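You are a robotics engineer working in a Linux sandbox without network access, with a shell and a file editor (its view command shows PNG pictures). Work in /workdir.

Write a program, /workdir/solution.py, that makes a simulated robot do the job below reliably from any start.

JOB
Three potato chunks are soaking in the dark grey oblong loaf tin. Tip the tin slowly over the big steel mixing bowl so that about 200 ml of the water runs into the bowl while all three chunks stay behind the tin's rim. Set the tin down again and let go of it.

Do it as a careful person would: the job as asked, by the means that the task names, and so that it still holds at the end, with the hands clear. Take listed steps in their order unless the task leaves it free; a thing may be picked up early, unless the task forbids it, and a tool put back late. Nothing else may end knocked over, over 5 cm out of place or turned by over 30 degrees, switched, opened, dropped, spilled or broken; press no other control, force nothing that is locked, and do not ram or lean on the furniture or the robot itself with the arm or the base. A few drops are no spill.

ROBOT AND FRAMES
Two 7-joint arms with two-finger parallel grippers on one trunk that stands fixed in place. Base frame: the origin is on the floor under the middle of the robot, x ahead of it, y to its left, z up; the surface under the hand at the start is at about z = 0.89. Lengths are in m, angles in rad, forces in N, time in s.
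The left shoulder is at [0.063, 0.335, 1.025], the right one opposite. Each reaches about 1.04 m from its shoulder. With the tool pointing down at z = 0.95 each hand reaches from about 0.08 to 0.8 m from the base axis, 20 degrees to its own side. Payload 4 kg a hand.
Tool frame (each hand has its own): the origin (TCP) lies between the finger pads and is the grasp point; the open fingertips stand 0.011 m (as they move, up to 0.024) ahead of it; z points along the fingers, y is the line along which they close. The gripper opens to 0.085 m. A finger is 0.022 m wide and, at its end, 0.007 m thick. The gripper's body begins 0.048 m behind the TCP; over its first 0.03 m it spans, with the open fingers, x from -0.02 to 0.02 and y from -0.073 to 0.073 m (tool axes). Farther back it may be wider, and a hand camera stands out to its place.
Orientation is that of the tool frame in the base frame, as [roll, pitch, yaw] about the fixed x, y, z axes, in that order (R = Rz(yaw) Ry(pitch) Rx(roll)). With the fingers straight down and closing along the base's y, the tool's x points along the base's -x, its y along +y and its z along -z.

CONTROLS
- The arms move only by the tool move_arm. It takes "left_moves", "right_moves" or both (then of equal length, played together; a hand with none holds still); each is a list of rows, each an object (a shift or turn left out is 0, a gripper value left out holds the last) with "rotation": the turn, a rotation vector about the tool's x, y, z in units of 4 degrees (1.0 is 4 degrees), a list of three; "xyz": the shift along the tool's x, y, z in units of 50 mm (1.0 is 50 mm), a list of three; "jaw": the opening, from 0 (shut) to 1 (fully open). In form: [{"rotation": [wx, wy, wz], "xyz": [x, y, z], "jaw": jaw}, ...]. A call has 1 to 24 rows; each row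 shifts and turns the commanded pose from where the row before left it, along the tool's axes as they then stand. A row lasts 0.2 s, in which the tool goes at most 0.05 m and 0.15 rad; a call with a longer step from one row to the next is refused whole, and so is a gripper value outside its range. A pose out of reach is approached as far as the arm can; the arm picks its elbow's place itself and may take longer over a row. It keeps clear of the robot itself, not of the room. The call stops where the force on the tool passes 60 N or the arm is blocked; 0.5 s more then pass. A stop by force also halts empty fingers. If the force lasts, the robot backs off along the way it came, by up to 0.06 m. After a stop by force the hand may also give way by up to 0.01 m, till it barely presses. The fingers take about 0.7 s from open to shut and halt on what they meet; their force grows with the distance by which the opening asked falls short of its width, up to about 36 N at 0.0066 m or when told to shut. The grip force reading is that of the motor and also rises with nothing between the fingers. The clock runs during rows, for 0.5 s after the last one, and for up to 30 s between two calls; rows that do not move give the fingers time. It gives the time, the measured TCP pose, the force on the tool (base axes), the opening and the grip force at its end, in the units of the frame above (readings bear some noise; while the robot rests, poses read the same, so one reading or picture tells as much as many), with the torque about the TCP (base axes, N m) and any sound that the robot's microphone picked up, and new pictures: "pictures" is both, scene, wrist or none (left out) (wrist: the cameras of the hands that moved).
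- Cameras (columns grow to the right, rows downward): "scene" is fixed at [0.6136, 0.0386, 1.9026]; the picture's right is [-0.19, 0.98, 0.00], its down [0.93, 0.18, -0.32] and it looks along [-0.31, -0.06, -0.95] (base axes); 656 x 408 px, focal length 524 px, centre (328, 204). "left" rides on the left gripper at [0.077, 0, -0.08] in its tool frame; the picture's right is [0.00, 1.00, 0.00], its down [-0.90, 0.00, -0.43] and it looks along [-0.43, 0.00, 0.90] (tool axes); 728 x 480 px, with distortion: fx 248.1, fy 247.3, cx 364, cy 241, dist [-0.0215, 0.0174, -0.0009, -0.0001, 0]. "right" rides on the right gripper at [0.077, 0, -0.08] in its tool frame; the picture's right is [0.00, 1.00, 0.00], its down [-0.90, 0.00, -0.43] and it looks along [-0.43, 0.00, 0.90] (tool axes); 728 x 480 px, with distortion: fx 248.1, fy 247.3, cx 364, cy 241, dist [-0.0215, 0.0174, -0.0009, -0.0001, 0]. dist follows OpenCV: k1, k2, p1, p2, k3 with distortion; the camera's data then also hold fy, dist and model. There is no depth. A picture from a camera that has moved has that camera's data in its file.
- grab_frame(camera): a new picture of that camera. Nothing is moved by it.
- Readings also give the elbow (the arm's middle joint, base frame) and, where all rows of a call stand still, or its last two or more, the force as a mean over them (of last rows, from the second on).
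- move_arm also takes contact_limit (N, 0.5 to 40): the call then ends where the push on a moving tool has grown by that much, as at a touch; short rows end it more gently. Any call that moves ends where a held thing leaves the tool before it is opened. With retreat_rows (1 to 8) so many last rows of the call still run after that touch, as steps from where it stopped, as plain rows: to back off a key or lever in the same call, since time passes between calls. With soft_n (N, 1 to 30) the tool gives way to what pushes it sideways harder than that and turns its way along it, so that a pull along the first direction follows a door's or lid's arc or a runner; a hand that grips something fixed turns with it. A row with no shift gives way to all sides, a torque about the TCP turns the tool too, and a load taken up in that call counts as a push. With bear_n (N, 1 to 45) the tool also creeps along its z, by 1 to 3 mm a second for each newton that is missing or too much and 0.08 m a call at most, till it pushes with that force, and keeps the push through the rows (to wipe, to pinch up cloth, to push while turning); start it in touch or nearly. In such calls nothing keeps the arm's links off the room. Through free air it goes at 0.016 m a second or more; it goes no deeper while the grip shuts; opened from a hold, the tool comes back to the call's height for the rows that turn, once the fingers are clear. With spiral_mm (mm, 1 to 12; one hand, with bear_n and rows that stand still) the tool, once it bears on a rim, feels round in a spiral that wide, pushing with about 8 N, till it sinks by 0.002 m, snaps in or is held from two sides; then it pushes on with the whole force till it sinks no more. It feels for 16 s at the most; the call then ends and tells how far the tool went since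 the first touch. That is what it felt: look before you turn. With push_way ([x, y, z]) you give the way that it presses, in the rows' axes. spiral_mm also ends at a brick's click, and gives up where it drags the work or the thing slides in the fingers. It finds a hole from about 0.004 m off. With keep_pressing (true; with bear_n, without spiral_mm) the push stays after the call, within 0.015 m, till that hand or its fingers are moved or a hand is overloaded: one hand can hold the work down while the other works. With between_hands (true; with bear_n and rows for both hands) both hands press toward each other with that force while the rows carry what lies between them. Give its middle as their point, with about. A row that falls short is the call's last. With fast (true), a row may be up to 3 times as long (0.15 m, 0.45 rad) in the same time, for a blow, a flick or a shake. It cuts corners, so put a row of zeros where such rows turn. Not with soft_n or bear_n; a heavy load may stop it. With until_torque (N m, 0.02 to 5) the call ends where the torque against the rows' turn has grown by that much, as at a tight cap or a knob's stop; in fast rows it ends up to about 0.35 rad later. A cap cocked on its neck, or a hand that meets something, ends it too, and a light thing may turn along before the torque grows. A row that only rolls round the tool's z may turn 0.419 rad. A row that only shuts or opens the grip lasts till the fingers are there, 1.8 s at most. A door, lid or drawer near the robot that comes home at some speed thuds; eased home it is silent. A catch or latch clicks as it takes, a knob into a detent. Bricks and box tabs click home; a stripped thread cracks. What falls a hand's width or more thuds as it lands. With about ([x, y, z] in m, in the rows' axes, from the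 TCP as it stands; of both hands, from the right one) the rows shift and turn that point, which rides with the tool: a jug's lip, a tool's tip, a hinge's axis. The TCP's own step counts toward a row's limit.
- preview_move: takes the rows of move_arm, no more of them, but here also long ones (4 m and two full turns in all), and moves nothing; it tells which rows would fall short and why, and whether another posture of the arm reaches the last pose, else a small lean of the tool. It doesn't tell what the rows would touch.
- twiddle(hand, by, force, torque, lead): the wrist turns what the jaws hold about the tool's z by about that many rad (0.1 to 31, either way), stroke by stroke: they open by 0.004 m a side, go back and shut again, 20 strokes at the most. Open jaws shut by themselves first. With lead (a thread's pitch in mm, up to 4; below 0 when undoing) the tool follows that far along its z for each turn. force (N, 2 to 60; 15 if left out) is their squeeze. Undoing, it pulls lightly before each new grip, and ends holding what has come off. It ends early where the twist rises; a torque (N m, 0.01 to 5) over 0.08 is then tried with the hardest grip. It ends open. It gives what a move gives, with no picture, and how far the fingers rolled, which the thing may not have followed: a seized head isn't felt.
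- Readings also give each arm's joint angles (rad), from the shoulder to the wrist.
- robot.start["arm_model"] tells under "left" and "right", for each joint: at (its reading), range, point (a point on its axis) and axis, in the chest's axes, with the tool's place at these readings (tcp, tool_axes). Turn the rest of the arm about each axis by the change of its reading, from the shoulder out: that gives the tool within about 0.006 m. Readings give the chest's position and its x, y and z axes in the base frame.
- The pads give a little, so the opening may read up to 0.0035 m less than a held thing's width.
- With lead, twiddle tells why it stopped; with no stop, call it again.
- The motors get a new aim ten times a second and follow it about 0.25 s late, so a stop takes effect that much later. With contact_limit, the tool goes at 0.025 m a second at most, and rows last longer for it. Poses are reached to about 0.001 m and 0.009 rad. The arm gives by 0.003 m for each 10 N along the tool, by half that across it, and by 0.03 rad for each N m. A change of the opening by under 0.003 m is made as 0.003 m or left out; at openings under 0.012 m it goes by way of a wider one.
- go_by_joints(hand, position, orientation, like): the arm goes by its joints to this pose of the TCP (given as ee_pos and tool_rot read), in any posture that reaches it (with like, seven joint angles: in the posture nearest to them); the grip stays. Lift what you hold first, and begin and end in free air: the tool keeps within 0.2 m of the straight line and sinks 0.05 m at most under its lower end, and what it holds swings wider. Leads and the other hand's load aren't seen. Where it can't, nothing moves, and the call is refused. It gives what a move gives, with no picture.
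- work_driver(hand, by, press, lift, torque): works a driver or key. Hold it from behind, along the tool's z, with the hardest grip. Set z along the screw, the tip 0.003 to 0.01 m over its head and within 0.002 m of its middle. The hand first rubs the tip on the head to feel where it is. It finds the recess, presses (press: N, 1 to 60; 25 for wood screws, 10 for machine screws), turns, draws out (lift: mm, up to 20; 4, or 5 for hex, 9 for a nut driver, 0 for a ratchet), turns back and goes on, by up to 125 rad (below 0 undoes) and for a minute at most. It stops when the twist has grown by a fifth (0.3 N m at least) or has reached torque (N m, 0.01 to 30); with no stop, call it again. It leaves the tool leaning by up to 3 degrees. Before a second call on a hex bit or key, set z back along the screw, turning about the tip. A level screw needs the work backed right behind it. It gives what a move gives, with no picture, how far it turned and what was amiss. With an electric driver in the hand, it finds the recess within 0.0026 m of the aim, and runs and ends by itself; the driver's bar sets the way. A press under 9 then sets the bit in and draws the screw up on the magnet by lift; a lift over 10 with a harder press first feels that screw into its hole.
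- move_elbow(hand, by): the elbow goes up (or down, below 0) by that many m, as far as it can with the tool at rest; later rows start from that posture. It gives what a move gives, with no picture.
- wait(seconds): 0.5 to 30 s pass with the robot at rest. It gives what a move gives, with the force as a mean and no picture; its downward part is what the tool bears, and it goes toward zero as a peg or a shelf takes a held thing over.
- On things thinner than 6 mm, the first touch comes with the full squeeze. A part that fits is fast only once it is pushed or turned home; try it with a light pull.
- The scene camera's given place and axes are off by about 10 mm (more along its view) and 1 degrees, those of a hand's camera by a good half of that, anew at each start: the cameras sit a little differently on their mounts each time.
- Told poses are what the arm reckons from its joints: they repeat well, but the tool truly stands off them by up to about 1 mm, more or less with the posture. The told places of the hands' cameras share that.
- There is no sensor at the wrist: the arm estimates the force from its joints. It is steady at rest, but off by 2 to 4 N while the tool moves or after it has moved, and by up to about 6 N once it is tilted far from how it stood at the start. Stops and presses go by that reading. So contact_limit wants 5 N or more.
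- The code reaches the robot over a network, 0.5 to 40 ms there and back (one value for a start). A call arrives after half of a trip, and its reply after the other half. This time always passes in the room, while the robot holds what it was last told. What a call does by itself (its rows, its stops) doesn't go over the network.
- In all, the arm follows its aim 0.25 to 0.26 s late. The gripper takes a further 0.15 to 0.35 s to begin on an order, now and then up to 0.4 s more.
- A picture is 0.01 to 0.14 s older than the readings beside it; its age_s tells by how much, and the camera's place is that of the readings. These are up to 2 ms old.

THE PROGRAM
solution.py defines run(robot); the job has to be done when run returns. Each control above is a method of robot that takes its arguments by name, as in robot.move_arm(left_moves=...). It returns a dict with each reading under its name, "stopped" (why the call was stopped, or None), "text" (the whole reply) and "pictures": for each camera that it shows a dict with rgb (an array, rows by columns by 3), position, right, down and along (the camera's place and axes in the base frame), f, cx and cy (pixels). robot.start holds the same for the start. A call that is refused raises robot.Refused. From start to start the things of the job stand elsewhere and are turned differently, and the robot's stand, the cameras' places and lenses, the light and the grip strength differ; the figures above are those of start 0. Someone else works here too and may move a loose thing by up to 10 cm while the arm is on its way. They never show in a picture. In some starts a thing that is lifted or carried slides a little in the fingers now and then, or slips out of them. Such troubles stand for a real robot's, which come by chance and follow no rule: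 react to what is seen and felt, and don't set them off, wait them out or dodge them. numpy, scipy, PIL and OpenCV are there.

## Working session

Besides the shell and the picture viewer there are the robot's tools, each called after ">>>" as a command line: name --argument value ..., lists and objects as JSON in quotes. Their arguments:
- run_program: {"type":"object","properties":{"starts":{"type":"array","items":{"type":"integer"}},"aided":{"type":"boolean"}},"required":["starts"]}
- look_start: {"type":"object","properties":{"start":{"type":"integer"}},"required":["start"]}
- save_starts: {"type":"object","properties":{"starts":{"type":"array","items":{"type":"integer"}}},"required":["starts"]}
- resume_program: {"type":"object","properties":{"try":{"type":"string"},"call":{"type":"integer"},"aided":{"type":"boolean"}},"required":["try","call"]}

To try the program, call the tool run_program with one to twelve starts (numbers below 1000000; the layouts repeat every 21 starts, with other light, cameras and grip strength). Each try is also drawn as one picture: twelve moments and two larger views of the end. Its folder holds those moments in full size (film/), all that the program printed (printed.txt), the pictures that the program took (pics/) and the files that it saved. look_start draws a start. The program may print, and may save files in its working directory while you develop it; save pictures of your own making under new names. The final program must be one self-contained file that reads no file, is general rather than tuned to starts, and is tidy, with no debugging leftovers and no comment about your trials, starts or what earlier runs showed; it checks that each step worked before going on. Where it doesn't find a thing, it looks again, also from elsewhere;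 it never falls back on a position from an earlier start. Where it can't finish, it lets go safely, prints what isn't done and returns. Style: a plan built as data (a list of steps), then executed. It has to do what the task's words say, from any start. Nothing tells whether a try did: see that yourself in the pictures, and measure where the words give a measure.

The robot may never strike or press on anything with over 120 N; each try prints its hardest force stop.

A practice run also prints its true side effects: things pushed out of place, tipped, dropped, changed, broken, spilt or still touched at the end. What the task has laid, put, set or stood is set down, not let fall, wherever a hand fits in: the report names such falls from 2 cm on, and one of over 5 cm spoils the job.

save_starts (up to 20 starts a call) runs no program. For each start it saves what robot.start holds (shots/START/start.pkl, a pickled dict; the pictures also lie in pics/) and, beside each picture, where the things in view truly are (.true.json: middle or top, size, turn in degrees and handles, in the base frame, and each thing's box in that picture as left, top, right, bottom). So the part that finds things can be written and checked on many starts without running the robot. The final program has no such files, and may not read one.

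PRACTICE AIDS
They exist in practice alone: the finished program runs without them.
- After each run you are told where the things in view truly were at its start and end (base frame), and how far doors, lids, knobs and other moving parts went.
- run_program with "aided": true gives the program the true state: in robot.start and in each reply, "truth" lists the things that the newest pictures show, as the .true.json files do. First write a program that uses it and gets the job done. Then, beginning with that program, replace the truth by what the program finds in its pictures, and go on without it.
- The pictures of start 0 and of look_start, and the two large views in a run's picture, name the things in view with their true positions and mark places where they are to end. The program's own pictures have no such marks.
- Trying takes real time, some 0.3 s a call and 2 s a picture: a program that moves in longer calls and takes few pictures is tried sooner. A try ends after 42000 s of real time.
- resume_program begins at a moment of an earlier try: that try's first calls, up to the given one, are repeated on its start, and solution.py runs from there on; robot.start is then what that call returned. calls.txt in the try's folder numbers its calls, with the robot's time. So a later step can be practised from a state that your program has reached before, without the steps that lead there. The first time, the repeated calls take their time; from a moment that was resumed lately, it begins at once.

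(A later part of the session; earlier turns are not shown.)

>>> run_program --starts '[105,106,107,108,109,110,111,112,113,114,115,116]'

```text
start 105: the program ran to its end; ended at 219 s after 80 calls; force stops 0; side effects: none; picture: runs/016_start105/film.png
truly, at the start (base frame, m): loaf tin middle [0.43, 0.17, 0.925], turned 180.0 degrees; steel mixing bowl middle [0.464, -0.139, 0.952], turned 6.0 degrees; potato chunk middle [0.431, 0.169, 0.91], turned 180.0 degrees; potato chunk middle [0.496, 0.168, 0.909], turned 180.0 degrees; wire clasp middle [0.68, -0.237, 1.029], turned to 0.0 degrees (shut 0.0, open 150.0); rosemary sprig middle [0.446, -0.453, 0.966], turned 134.0 degrees; red onion slice middle [0.485, -0.416, 0.938], turned -153.0 degrees; red onion slice middle [0.429, -0.439, 0.921], turned 9.0 degrees; red onion slice middle [0.495, -0.428, 0.936], turned 134.0 degrees; potato chunk middle [0.454, -0.434, 0.923], turned 114.0 degrees; green pepper strip middle [0.364, -0.468, 0.939], turned 178.0 degrees; potato chunk middle [0.411, -0.462, 0.931], turned -125.0 degrees; salt jar lid middle [0.703, -0.288, 1.03], turned to -0.0 degrees (shut 0.0, open 125.0); orange pepper strip middle [0.411, -0.478, 0.948], turned 161.0 degrees; rosemary sprig middle [0.321, -0.496, 0.958], turned 16.0 degrees; potato chunk middle [0.528, -0.427, 0.934], turned -58.0 degrees
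truly, at the end (base frame, m): loaf tin middle [0.431, 0.171, 0.925], turned 179.0 degrees; steel mixing bowl middle [0.464, -0.139, 0.952], turned 6.0 degrees; rosemary sprig middle [0.446, -0.453, 0.966], turned 134.0 degrees; wire clasp middle [0.68, -0.237, 1.029], turned to 0.0 degrees (shut 0.0, open 150.0); red onion slice middle [0.485, -0.416, 0.938], turned -153.0 degrees; red onion slice middle [0.495, -0.428, 0.936], turned 134.0 degrees; potato chunk middle [0.454, -0.434, 0.923], turned 114.0 degrees; potato chunk middle [0.528, -0.427, 0.934], turned -58.0 degrees; salt jar lid middle [0.703, -0.288, 1.03], turned to -0.0 degrees (shut 0.0, open 125.0); orange pepper strip middle [0.411, -0.478, 0.948], turned 161.0 degrees; potato chunk middle [0.411, -0.462, 0.931], turned -125.0 degrees; tomato wedge middle [0.51, -0.42, 0.905], turned -42.0 degrees; potato chunk middle [0.452, -0.47, 0.933], turned -14.0 degrees; potato chunk middle [0.5, -0.476, 0.944], turned -33.0 degrees; tomato wedge middle [0.517, -0.457, 0.928], turned -26.0 degrees; white onion slice middle [0.432, -0.509, 0.947], turned -84.0 degrees
truly, parts that move: wire clasp turns from 0 (shut) to 150 (open) degrees: 0 at the start, 0 to 0 on the way, 0 at the end; salt jar lid turns from 0 (shut) to 125 (open) degrees: -0 at the start, -0 to -0 on the way, -0 at the end
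By the tin's level, 187 ml have been poured.
Done.

start 106: the program ran to its end; ended at 251 s after 88 calls; force stops 0; side effects: none; picture: runs/016_start106/film.png
truly, at the start (base frame, m): loaf tin middle [0.48, 0.17, 0.925], turned 180.0 degrees; steel mixing bowl middle [0.482, -0.125, 0.952], turned 87.0 degrees; potato chunk middle [0.416, 0.168, 0.907], turned -178.0 degrees; potato chunk middle [0.481, 0.168, 0.91], turned 179.0 degrees; potato chunk middle [0.546, 0.168, 0.909], turned 180.0 degrees; rosemary sprig middle [0.496, -0.453, 0.966], turned 134.0 degrees; green pepper strip middle [0.414, -0.468, 0.939], turned 178.0 degrees; red onion slice middle [0.535, -0.416, 0.938], turned -153.0 degrees; rosemary sprig middle [0.371, -0.496, 0.958], turned 16.0 degrees; potato chunk middle [0.461, -0.462, 0.931], turned -125.0 degrees; orange pepper strip middle [0.461, -0.478, 0.948], turned 161.0 degrees; potato chunk middle [0.504, -0.434, 0.923], turned 114.0 degrees; wire clasp middle [0.73, -0.237, 1.029], turned to 0.0 degrees (shut 0.0, open 150.0); potato chunk middle [0.404, -0.487, 0.939], turned 109.0 degrees; red onion slice middle [0.545, -0.428, 0.936], turned 134.0 degrees; potato chunk middle [0.366, -0.496, 0.931], turned -56.0 degrees
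truly, at the end (base frame, m): loaf tin middle [0.481, 0.17, 0.925], turned 180.0 degrees; steel mixing bowl middle [0.482, -0.125, 0.952], turned 87.0 degrees; rosemary sprig middle [0.496, -0.453, 0.966], turned 134.0 degrees; red onion slice middle [0.535, -0.416, 0.938], turned -153.0 degrees; wire clasp middle [0.73, -0.237, 1.029], turned to 0.0 degrees (shut 0.0, open 150.0); potato chunk middle [0.578, -0.427, 0.934], turned -58.0 degrees; potato chunk middle [0.461, -0.462, 0.931], turned -125.0 degrees; orange pepper strip middle [0.461, -0.478, 0.948], turned 161.0 degrees; green pepper strip middle [0.414, -0.468, 0.939], turned 178.0 degrees; salt jar lid middle [0.753, -0.288, 1.03], turned to -0.0 degrees (shut 0.0, open 125.0); red pepper strip middle [0.431, -0.496, 0.945], turned -143.0 degrees; rosemary sprig middle [0.371, -0.496, 0.958], turned 16.0 degrees; potato chunk middle [0.404, -0.487, 0.939], turned 109.0 degrees; white onion slice middle [0.482, -0.509, 0.947], turned -84.0 degrees; potato chunk middle [0.366, -0.496, 0.931], turned -56.0 degrees; potato chunk middle [0.397, 0.144, 0.907], turned -174.0 degrees
truly, parts that move: wire clasp turns from 0 (shut) to 150 (open) degrees: 0 at the start, 0 to 0 on the way, 0 at the end; salt jar lid turns from 0 (shut) to 125 (open) degrees: -0 at the start, -0 to -0 on the way, -0 at the end; cutlery drawer slides from 0 (shut) to 400 (open) mm: 0 at the start, 0 to 0 on the way, 0 at the end
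By the tin's level, 215 ml have been poured.
Done.

start 107: the program ran to its end; ended at 208 s after 78 calls; force stops 0; side effects: none; picture: runs/016_start107/film.png
truly, at the start (base frame, m): loaf tin middle [0.48, 0.17, 0.925], turned 180.0 degrees; steel mixing bowl middle [0.513, -0.146, 0.952], turned -98.0 degrees; potato chunk middle [0.417, 0.168, 0.907], turned -180.0 degrees; potato chunk middle [0.481, 0.168, 0.91], turned 179.0 degrees; potato chunk middle [0.546, 0.169, 0.909], turned 180.0 degrees; rosemary sprig middle [0.496, -0.453, 0.966], turned 134.0 degrees; wire clasp middle [0.73, -0.237, 1.029], turned to 0.0 degrees (shut 0.0, open 150.0); red onion slice middle [0.535, -0.416, 0.938], turned -153.0 degrees; green pepper strip middle [0.414, -0.468, 0.939], turned 178.0 degrees; red onion slice middle [0.479, -0.439, 0.921], turned 9.0 degrees; rosemary sprig middle [0.371, -0.496, 0.958], turned 16.0 degrees
truly, at the end (base frame, m): loaf tin middle [0.48, 0.171, 0.925], turned 179.0 degrees; steel mixing bowl middle [0.513, -0.146, 0.952], turned -98.0 degrees; wire clasp middle [0.73, -0.237, 1.029], turned to 0.0 degrees (shut 0.0, open 150.0); red onion slice middle [0.535, -0.416, 0.938], turned -153.0 degrees; salt jar lid middle [0.753, -0.288, 1.03], turned to -0.0 degrees (shut 0.0, open 125.0); potato chunk middle [0.578, -0.427, 0.934], turned -58.0 degrees; tomato wedge middle [0.56, -0.42, 0.905], turned -42.0 degrees; potato chunk middle [0.395, 0.15, 0.907], turned -177.0 degrees; potato chunk middle [0.431, 0.147, 0.91], turned -177.0 degrees; potato chunk middle [0.47, 0.145, 0.909], turned 173.0 degrees; salt jar middle [0.754, -0.288, 0.954], turned -155.0 degrees; shaker cap middle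 [0.765, -0.375, 0.979], turned 180.0 degrees; wine bottle cap middle [0.847, -0.36, 1.189], turned -128.0 degrees; lemon half middle [0.719, -0.401, 0.904]; pepper shaker middle [0.765, -0.375, 0.938], turned 180.0 degrees; white wine bottle middle [0.847, -0.36, 1.042], turned -128.0 degrees
truly, parts that move: wire clasp turns from 0 (shut) to 150 (open) degrees: 0 at the start, 0 to 0 on the way, 0 at the end; salt jar lid turns from 0 (shut) to 125 (open) degrees: -0 at the start, -0 to -0 on the way, -0 at the end
By the tin's level, 208 ml have been poured.
Done.

start 108: the program ran to its end; ended at 220 s after 82 calls; force stops 0; side effects: none; picture: runs/016_start108/film.png
truly, at the start (base frame, m): loaf tin middle [0.43, 0.22, 0.925], turned 180.0 degrees; steel mixing bowl middle [0.435, -0.11, 0.952], turned 2.0 degrees; potato chunk middle [0.431, 0.218, 0.91], turned 180.0 degrees; potato chunk middle [0.496, 0.218, 0.909], turned 180.0 degrees; wire clasp middle [0.68, -0.187, 1.029], turned to 0.0 degrees (shut 0.0, open 150.0); rosemary sprig middle [0.447, -0.403, 0.966], turned 134.0 degrees; red onion slice middle [0.485, -0.366, 0.938], turned -153.0 degrees; red onion slice middle [0.495, -0.378, 0.936], turned 134.0 degrees; potato chunk middle [0.454, -0.384, 0.923], turned 114.0 degrees; salt jar lid middle [0.704, -0.238, 1.03], turned to -0.0 degrees (shut 0.0, open 125.0); green pepper strip middle [0.364, -0.418, 0.939], turned 178.0 degrees; potato chunk middle [0.411, -0.412, 0.931], turned -125.0 degrees; orange pepper strip middle [0.411, -0.428, 0.948], turned 161.0 degrees; rosemary sprig middle [0.321, -0.446, 0.958], turned 16.0 degrees; potato chunk middle [0.528, -0.377, 0.934], turned -58.0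 degrees; potato chunk middle [0.452, -0.42, 0.933], turned -14.0 degrees
truly, at the end (base frame, m): loaf tin middle [0.43, 0.221, 0.925], turned 179.0 degrees; steel mixing bowl middle [0.435, -0.11, 0.952], turned 2.0 degrees; wire clasp middle [0.68, -0.187, 1.029], turned to 0.0 degrees (shut 0.0, open 150.0); potato chunk middle [0.345, 0.208, 0.907], turned 179.0 degrees; potato chunk middle [0.382, 0.198, 0.91], turned 179.0 degrees; salt jar lid middle [0.704, -0.238, 1.03], turned to -0.0 degrees (shut 0.0, open 125.0); potato chunk middle [0.42, 0.192, 0.909], turned -170.0 degrees; salt jar middle [0.704, -0.238, 0.954], turned -155.0 degrees; roasting pan middle [0.421, -0.546, 0.927], turned -156.0 degrees; white wine bottle middle [0.797, -0.31, 1.042], turned -128.0 degrees
truly, parts that move: wire clasp turns from 0 (shut) to 150 (open) degrees: 0 at the start, 0 to 0 on the way, 0 at the end; salt jar lid turns from 0 (shut) to 125 (open) degrees: -0 at the start, -0 to -0 on the way, -0 at the end; cutlery drawer slides from 0 (shut) to 400 (open) mm: 0 at the start, 0 to 0 on the way, 0 at the end
By the tin's level, 184 ml have been poured.
Done.

start 109: the program ran to its end; ended at 204 s after 77 calls; force stops 0; side effects: none; picture: runs/016_start109/film.png
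truly, at the start (base frame, m): loaf tin middle [0.43, 0.12, 0.925], turned 180.0 degrees; steel mixing bowl middle [0.449, -0.213, 0.952], turned 179.0 degrees; potato chunk middle [0.366, 0.118, 0.907], turned -179.0 degrees; potato chunk middle [0.431, 0.118, 0.91], turned 179.0 degrees; potato chunk middle [0.496, 0.119, 0.909], turned -180.0 degrees; wire clasp middle [0.679, -0.287, 1.029], turned to 0.0 degrees (shut 0.0, open 150.0); rosemary sprig middle [0.446, -0.503, 0.966], turned 134.0 degrees; red onion slice middle [0.485, -0.466, 0.938], turned -153.0 degrees; salt jar lid middle [0.703, -0.338, 1.03], turned to -0.0 degrees (shut 0.0, open 125.0)
truly, at the end (base frame, m): loaf tin middle [0.43, 0.12, 0.925], turned 180.0 degrees; steel mixing bowl middle [0.449, -0.213, 0.952], turned 179.0 degrees; wire clasp middle [0.679, -0.287, 1.029], turned to 0.0 degrees (shut 0.0, open 150.0); salt jar lid middle [0.703, -0.338, 1.03], turned to -0.0 degrees (shut 0.0, open 125.0); potato chunk middle [0.381, 0.096, 0.91], turned -175.0 degrees; potato chunk middle [0.346, 0.093, 0.907], turned -177.0 degrees; potato chunk middle [0.42, 0.094, 0.909], turned 172.0 degrees; shaker cap middle [0.715, -0.425, 0.979], turned 180.0 degrees; salt jar middle [0.704, -0.338, 0.954], turned -155.0 degrees; lemon half middle [0.669, -0.451, 0.904]; pepper shaker middle [0.715, -0.425, 0.938], turned 180.0 degrees; roasting pan middle [0.421, -0.646, 0.927], turned -156.0 degrees; white wine bottle middle [0.797, -0.41, 1.042], turned -128.0 degrees
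truly, parts that move: wire clasp turns from 0 (shut) to 150 (open) degrees: 0 at the start, 0 to 0 on the way, 0 at the end; salt jar lid turns from 0 (shut) to 125 (open) degrees: -0 at the start, -0 to -0 on the way, -0 at the end
By the tin's level, 198 ml have been poured.
Done.

start 110: the program ran to its end; ended at 239 s after 83 calls; force stops 0; side effects: none; picture: runs/016_start110/film.png
truly, at the start (base frame, m): loaf tin middle [0.48, 0.17, 0.925], turned 180.0 degrees; steel mixing bowl middle [0.492, -0.144, 0.952], turned 5.0 degrees; potato chunk middle [0.416, 0.168, 0.907], turned 180.0 degrees; potato chunk middle [0.481, 0.168, 0.91], turned 179.0 degrees; potato chunk middle [0.546, 0.169, 0.909], turned -180.0 degrees; wire clasp middle [0.73, -0.237, 1.029], turned to 0.0 degrees (shut 0.0, open 150.0)
truly, at the end (base frame, m): loaf tin middle [0.481, 0.171, 0.925], turned 180.0 degrees; steel mixing bowl middle [0.492, -0.144, 0.952], turned 5.0 degrees; wire clasp middle [0.73, -0.237, 1.029], turned to 0.0 degrees (shut 0.0, open 150.0); salt jar lid middle [0.753, -0.288, 1.03], turned to -0.0 degrees (shut 0.0, open 125.0); potato chunk middle [0.396, 0.153, 0.908], turned 179.0 degrees; potato chunk middle [0.431, 0.153, 0.91], turned -180.0 degrees; potato chunk middle [0.47, 0.146, 0.909], turned 165.0 degrees; salt jar middle [0.754, -0.288, 0.954], turned -155.0 degrees; white wine bottle middle [0.847, -0.36, 1.042], turned -128.0 degrees
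truly, parts that move: wire clasp turns from 0 (shut) to 150 (open) degrees: 0 at the start, 0 to 0 on the way, 0 at the end; salt jar lid turns from 0 (shut) to 125 (open) degrees: -0 at the start, -0 to -0 on the way, -0 at the end; cutlery drawer slides from 0 (shut) to 400 (open) mm: 0 at the start, 0 to 0 on the way, 0 at the end
By the tin's level, 202 ml have been poured.
Done.

start 111: the program ran to its end; ended at 210 s after 77 calls; force stops 0; side effects: none; picture: runs/016_start111/film.png
truly, at the start (base frame, m): loaf tin middle [0.48, 0.17, 0.925], turned 180.0 degrees; steel mixing bowl middle [0.498, -0.172, 0.952], turned -12.0 degrees; potato chunk middle [0.416, 0.168, 0.907], turned -179.0 degrees; potato chunk middle [0.481, 0.168, 0.91], turned 179.0 degrees; potato chunk middle [0.546, 0.169, 0.909], turned -180.0 degrees; rosemary sprig middle [0.496, -0.453, 0.966], turned 134.0 degrees; wire clasp middle [0.73, -0.237, 1.029], turned to 0.0 degrees (shut 0.0, open 150.0); red onion slice middle [0.535, -0.416, 0.938], turned -153.0 degrees; green pepper strip middle [0.414, -0.468, 0.939], turned 178.0 degrees; rosemary sprig middle [0.371, -0.496, 0.958], turned 16.0 degrees
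truly, at the end (base frame, m): loaf tin middle [0.48, 0.171, 0.925], turned -180.0 degrees; steel mixing bowl middle [0.498, -0.172, 0.952], turned -12.0 degrees; red onion slice middle [0.535, -0.416, 0.938], turned -153.0 degrees; potato chunk middle [0.578, -0.427, 0.934], turned -58.0 degrees; tomato wedge middle [0.56, -0.42, 0.905], turned -42.0 degrees; wire clasp middle [0.73, -0.237, 1.029], turned to 0.0 degrees (shut 0.0, open 150.0); salt jar lid middle [0.753, -0.288, 1.03], turned to -0.0 degrees (shut 0.0, open 125.0); potato chunk middle [0.397, 0.143, 0.907], turned -176.0 degrees; potato chunk middle [0.433, 0.146, 0.91], turned -175.0 degrees; potato chunk middle [0.471, 0.144, 0.909], turned 175.0 degrees; shaker cap middle [0.765, -0.375, 0.979], turned 180.0 degrees; salt jar middle [0.754, -0.288, 0.954], turned -155.0 degrees; pepper shaker middle [0.765, -0.375, 0.938], turned 180.0 degrees; roasting pan middle [0.471, -0.596, 0.927], turned -156.0 degrees; white wine bottle middle [0.847, -0.36, 1.042], turned -128.0 degrees
truly, parts that move: wire clasp turns from 0 (shut) to 150 (open) degrees: 0 at the start, 0 to 0 on the way, 0 at the end; salt jar lid turns from 0 (shut) to 125 (open) degrees: -0 at the start, -0 to -0 on the way, -0 at the end
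By the tin's level, 207 ml have been poured.
Done.

start 112: the program ran to its end; ended at 203 s after 75 calls; force stops 0; side effects: none; picture: runs/016_start112/film.png
truly, at the start (base frame, m): loaf tin middle [0.48, 0.12, 0.925], turned 180.0 degrees; steel mixing bowl middle [0.482, -0.219, 0.952], turned -65.0 degrees; potato chunk middle [0.481, 0.118, 0.91], turned 180.0 degrees; potato chunk middle [0.546, 0.118, 0.909], turned 180.0 degrees
truly, at the end (base frame, m): loaf tin middle [0.481, 0.12, 0.925], turned 179.0 degrees; steel mixing bowl middle [0.482, -0.219, 0.952], turned -65.0 degrees; rosemary sprig middle [0.496, -0.503, 0.966], turned 134.0 degrees; red onion slice middle [0.535, -0.466, 0.938], turned -153.0 degrees; red onion slice middle [0.545, -0.478, 0.936], turned 134.0 degrees; potato chunk middle [0.504, -0.484, 0.923], turned 114.0 degrees; potato chunk middle [0.461, -0.512, 0.931], turned -125.0 degrees; green pepper strip middle [0.414, -0.518, 0.939], turned 178.0 degrees; potato chunk middle [0.578, -0.477, 0.934], turned -58.0 degrees; potato chunk middle [0.502, -0.52, 0.932], turned -14.0 degrees; potato chunk middle [0.55, -0.526, 0.944], turned -33.0 degrees; rosemary sprig middle [0.371, -0.546, 0.958], turned 16.0 degrees; potato chunk middle [0.404, -0.537, 0.939], turned 109.0 degrees; tomato wedge middle [0.567, -0.507, 0.928], turned -26.0 degrees; wire clasp middle [0.729, -0.287, 1.029], turned to 0.0 degrees (shut 0.0, open 150.0); red pepper strip middle [0.525, -0.543, 0.932], turned -49.0 degrees
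truly, parts that move: wire clasp turns from 0 (shut) to 150 (open) degrees: 0 at the start, 0 to 0 on the way, 0 at the end
By the tin's level, 184 ml have been poured.
Done.

start 113: the program ran to its end; ended at 196 s after 74 calls; force stops 0; side effects: none; picture: runs/016_start113/film.png
truly, at the start (base frame, m): loaf tin middle [0.43, 0.22, 0.925], turned 180.0 degrees; steel mixing bowl middle [0.467, -0.089, 0.952], turned -93.0 degrees; potato chunk middle [0.366, 0.218, 0.907], turned -179.0 degrees; potato chunk middle [0.431, 0.218, 0.91], turned 180.0 degrees; potato chunk middle [0.496, 0.219, 0.909], turned 180.0 degrees; wire clasp middle [0.68, -0.187, 1.029], turned to 0.0 degrees (shut 0.0, open 150.0); rosemary sprig middle [0.447, -0.403, 0.966], turned 134.0 degrees; red onion slice middle [0.485, -0.366, 0.938], turned -153.0 degrees; red onion slice middle [0.495, -0.378, 0.936], turned 134.0 degrees; red onion slice middle [0.429, -0.389, 0.921], turned 9.0 degrees; potato chunk middle [0.454, -0.384, 0.923], turned 114.0 degrees; salt jar lid middle [0.704, -0.238, 1.03], turned to -0.0 degrees (shut 0.0, open 125.0); green pepper strip middle [0.364, -0.418, 0.939], turned 178.0 degrees; potato chunk middle [0.411, -0.412, 0.931], turned -125.0 degrees; orange pepper strip middle [0.411, -0.428, 0.948], turned 161.0 degrees; rosemary sprig middle [0.321, -0.446, 0.958], turned 16.0 degrees
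truly, at the end (base frame, m): loaf tin middle [0.43, 0.222, 0.925], turned 180.0 degrees; steel mixing bowl middle [0.467, -0.089, 0.952], turned -93.0 degrees; wire clasp middle [0.68, -0.187, 1.029], turned to 0.0 degrees (shut 0.0, open 150.0); rosemary sprig middle [0.447, -0.403, 0.966], turned 134.0 degrees; red onion slice middle [0.485, -0.366, 0.938], turned -153.0 degrees; red onion slice middle [0.495, -0.378, 0.936], turned 134.0 degrees; salt jar lid middle [0.704, -0.238, 1.03], turned to -0.0 degrees (shut 0.0, open 125.0); potato chunk middle [0.454, -0.384, 0.923], turned 114.0 degrees; potato chunk middle [0.528, -0.377, 0.934], turned -58.0 degrees; red onion slice middle [0.429, -0.389, 0.921], turned 9.0 degrees; tomato wedge middle [0.51, -0.37, 0.905], turned -42.0 degrees; orange pepper strip middle [0.411, -0.428, 0.948], turned 161.0 degrees; potato chunk middle [0.411, -0.412, 0.931], turned -125.0 degrees; potato chunk middle [0.452, -0.42, 0.933], turned -14.0 degrees; potato chunk middle [0.5, -0.426, 0.944], turned -33.0 degrees; potato chunk middle [0.347, 0.195, 0.907], turned -176.0 degrees
truly, parts that move: wire clasp turns from 0 (shut) to 150 (open) degrees: 0 at the start, 0 to 0 on the way, 0 at the end; salt jar lid turns from 0 (shut) to 125 (open) degrees: -0 at the start, -0 to -0 on the way, -0 at the end
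By the tin's level, 195 ml have been poured.
Done.

start 114: the program ran to its end; ended at 218 s after 80 calls; force stops 0; side effects: none; picture: runs/016_start114/film.png
truly, at the start (base frame, m): loaf tin middle [0.48, 0.17, 0.925], turned 180.0 degrees; steel mixing bowl middle [0.484, -0.172, 0.952], turned 23.0 degrees; potato chunk middle [0.416, 0.168, 0.907], turned -180.0 degrees; potato chunk middle [0.481, 0.168, 0.91], turned 179.0 degrees; potato chunk middle [0.546, 0.169, 0.909], turned 180.0 degrees; rosemary sprig middle [0.496, -0.453, 0.966], turned 134.0 degrees; wire clasp middle [0.73, -0.237, 1.029], turned to 0.0 degrees (shut 0.0, open 150.0); red onion slice middle [0.535, -0.416, 0.938], turned -153.0 degrees; green pepper strip middle [0.414, -0.468, 0.939], turned 178.0 degrees; red onion slice middle [0.479, -0.439, 0.921], turned 9.0 degrees; rosemary sprig middle [0.371, -0.496, 0.958], turned 16.0 degrees
truly, at the end (base frame, m): loaf tin middle [0.475, 0.173, 0.925], turned -180.0 degrees; steel mixing bowl middle [0.484, -0.172, 0.952], turned 23.0 degrees; rosemary sprig middle [0.497, -0.453, 0.966], turned 134.0 degrees; red onion slice middle [0.535, -0.416, 0.938], turned -153.0 degrees; red onion slice middle [0.545, -0.428, 0.936], turned 134.0 degrees; potato chunk middle [0.504, -0.434, 0.923], turned 114.0 degrees; red onion slice middle [0.479, -0.439, 0.921], turned 9.0 degrees; orange pepper strip middle [0.461, -0.478, 0.948], turned 161.0 degrees; potato chunk middle [0.461, -0.462, 0.931], turned -125.0 degrees; potato chunk middle [0.578, -0.427, 0.934], turned -58.0 degrees; green pepper strip middle [0.414, -0.468, 0.939], turned 179.0 degrees; potato chunk middle [0.502, -0.47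, 0.932], turned -14.0 degrees; potato chunk middle [0.55, -0.476, 0.944], turned -33.0 degrees; red pepper strip middle [0.431, -0.496, 0.945], turned -143.0 degrees; tomato wedge middle [0.56, -0.42, 0.905], turned -42.0 degrees; rosemary sprig middle [0.371, -0.496, 0.958], turned 16.0 degrees
truly, parts that move: wire clasp turns from 0 (shut) to 150 (open) degrees: 0 at the start, 0 to 0 on the way, 0 at the end
The tin has swung by 9 degrees in the fingers.
The tin has swung by 2 degrees in the fingers.
By the tin's level, 211 ml have been poured.
Done.

start 115: the program ran to its end; ended at 227 s after 82 calls; force stops 0; side effects: none; picture: runs/016_start115/film.png
truly, at the start (base frame, m): loaf tin middle [0.48, 0.17, 0.925], turned 180.0 degrees; steel mixing bowl middle [0.484, -0.117, 0.952], turned -16.0 degrees; potato chunk middle [0.416, 0.168, 0.907], turned -179.0 degrees; potato chunk middle [0.481, 0.168, 0.91], turned 179.0 degrees; potato chunk middle [0.546, 0.169, 0.909], turned -180.0 degrees; rosemary sprig middle [0.496, -0.453, 0.966], turned 134.0 degrees; green pepper strip middle [0.414, -0.468, 0.939], turned 178.0 degrees; red onion slice middle [0.535, -0.416, 0.938], turned -153.0 degrees; rosemary sprig middle [0.371, -0.496, 0.958], turned 16.0 degrees; red onion slice middle [0.479, -0.439, 0.921], turned 9.0 degrees; wire clasp middle [0.73, -0.237, 1.029], turned to 0.0 degrees (shut 0.0, open 150.0); potato chunk middle [0.461, -0.462, 0.931], turned -125.0 degrees; potato chunk middle [0.504, -0.434, 0.923], turned 114.0 degrees; orange pepper strip middle [0.461, -0.478, 0.948], turned 161.0 degrees; red onion slice middle [0.545, -0.428, 0.936], turned 134.0 degrees; potato chunk middle [0.404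, -0.487, 0.939], turned 109.0 degrees
truly, at the end (base frame, m): loaf tin middle [0.481, 0.17, 0.925], turned 180.0 degrees; steel mixing bowl middle [0.484, -0.117, 0.952], turned -16.0 degrees; rosemary sprig middle [0.496, -0.453, 0.966], turned 134.0 degrees; red onion slice middle [0.535, -0.416, 0.938], turned -153.0 degrees; wire clasp middle [0.73, -0.237, 1.029], turned to 0.0 degrees (shut 0.0, open 150.0); red onion slice middle [0.545, -0.428, 0.936], turned 134.0 degrees; potato chunk middle [0.504, -0.434, 0.923], turned 114.0 degrees; potato chunk middle [0.578, -0.427, 0.934], turned -58.0 degrees; potato chunk middle [0.396, 0.144, 0.907], turned -177.0 degrees; potato chunk middle [0.461, -0.462, 0.931], turned -125.0 degrees; orange pepper strip middle [0.461, -0.478, 0.948], turned 161.0 degrees; salt jar lid middle [0.753, -0.288, 1.03], turned to -0.0 degrees (shut 0.0, open 125.0); tomato wedge middle [0.56, -0.42, 0.905], turned -42.0 degrees; potato chunk middle [0.432, 0.145, 0.91], turned -175.0 degrees; potato chunk middle [0.502, -0.47, 0.932], turned -14.0 degrees; potato chunk middle [0.55, -0.476, 0.944], turned -33.0 degrees
truly, parts that move: wire clasp turns from 0 (shut) to 150 (open) degrees: 0 at the start, 0 to 0 on the way, 0 at the end; salt jar lid turns from 0 (shut) to 125 (open) degrees: -0 at the start, -0 to -0 on the way, -0 at the end
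By the tin's level, 188 ml have been poured.
Done.

start 116: the program ran to its end; ended at 203 s after 76 calls; force stops 0; side effects: none; picture: runs/016_start116/film.png
truly, at the start (base frame, m): loaf tin middle [0.53, 0.22, 0.925], turned 180.0 degrees; steel mixing bowl middle [0.546, -0.071, 0.952], turned 18.0 degrees; potato chunk middle [0.466, 0.218, 0.907], turned -180.0 degrees; potato chunk middle [0.531, 0.218, 0.91], turned 179.0 degrees; potato chunk middle [0.596, 0.219, 0.909], turned -180.0 degrees; rosemary sprig middle [0.421, -0.446, 0.958], turned 16.0 degrees; rosemary sprig middle [0.547, -0.403, 0.966], turned 134.0 degrees; green pepper strip middle [0.464, -0.418, 0.939], turned 178.0 degrees
truly, at the end (base frame, m): loaf tin middle [0.531, 0.221, 0.925], turned 180.0 degrees; steel mixing bowl middle [0.546, -0.071, 0.952], turned 18.0 degrees; wire clasp middle [0.78, -0.187, 1.029], turned to 0.0 degrees (shut 0.0, open 150.0); salt jar lid middle [0.804, -0.238, 1.03], turned to -0.0 degrees (shut 0.0, open 125.0); potato chunk middle [0.445, 0.193, 0.908], turned -177.0 degrees; potato chunk middle [0.479, 0.203, 0.91], turned -175.0 degrees; salt jar middle [0.804, -0.238, 0.954], turned -155.0 degrees; potato chunk middle [0.518, 0.196, 0.909], turned 163.0 degrees
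truly, parts that move: wire clasp turns from 0 (shut) to 150 (open) degrees: 0 at the start, 0 to 0 on the way, 0 at the end; salt jar lid turns from 0 (shut) to 125 (open) degrees: -0 at the start, -0 to -0 on the way, -0 at the end
By the tin's level, 202 ml have been poured.
Done.
```

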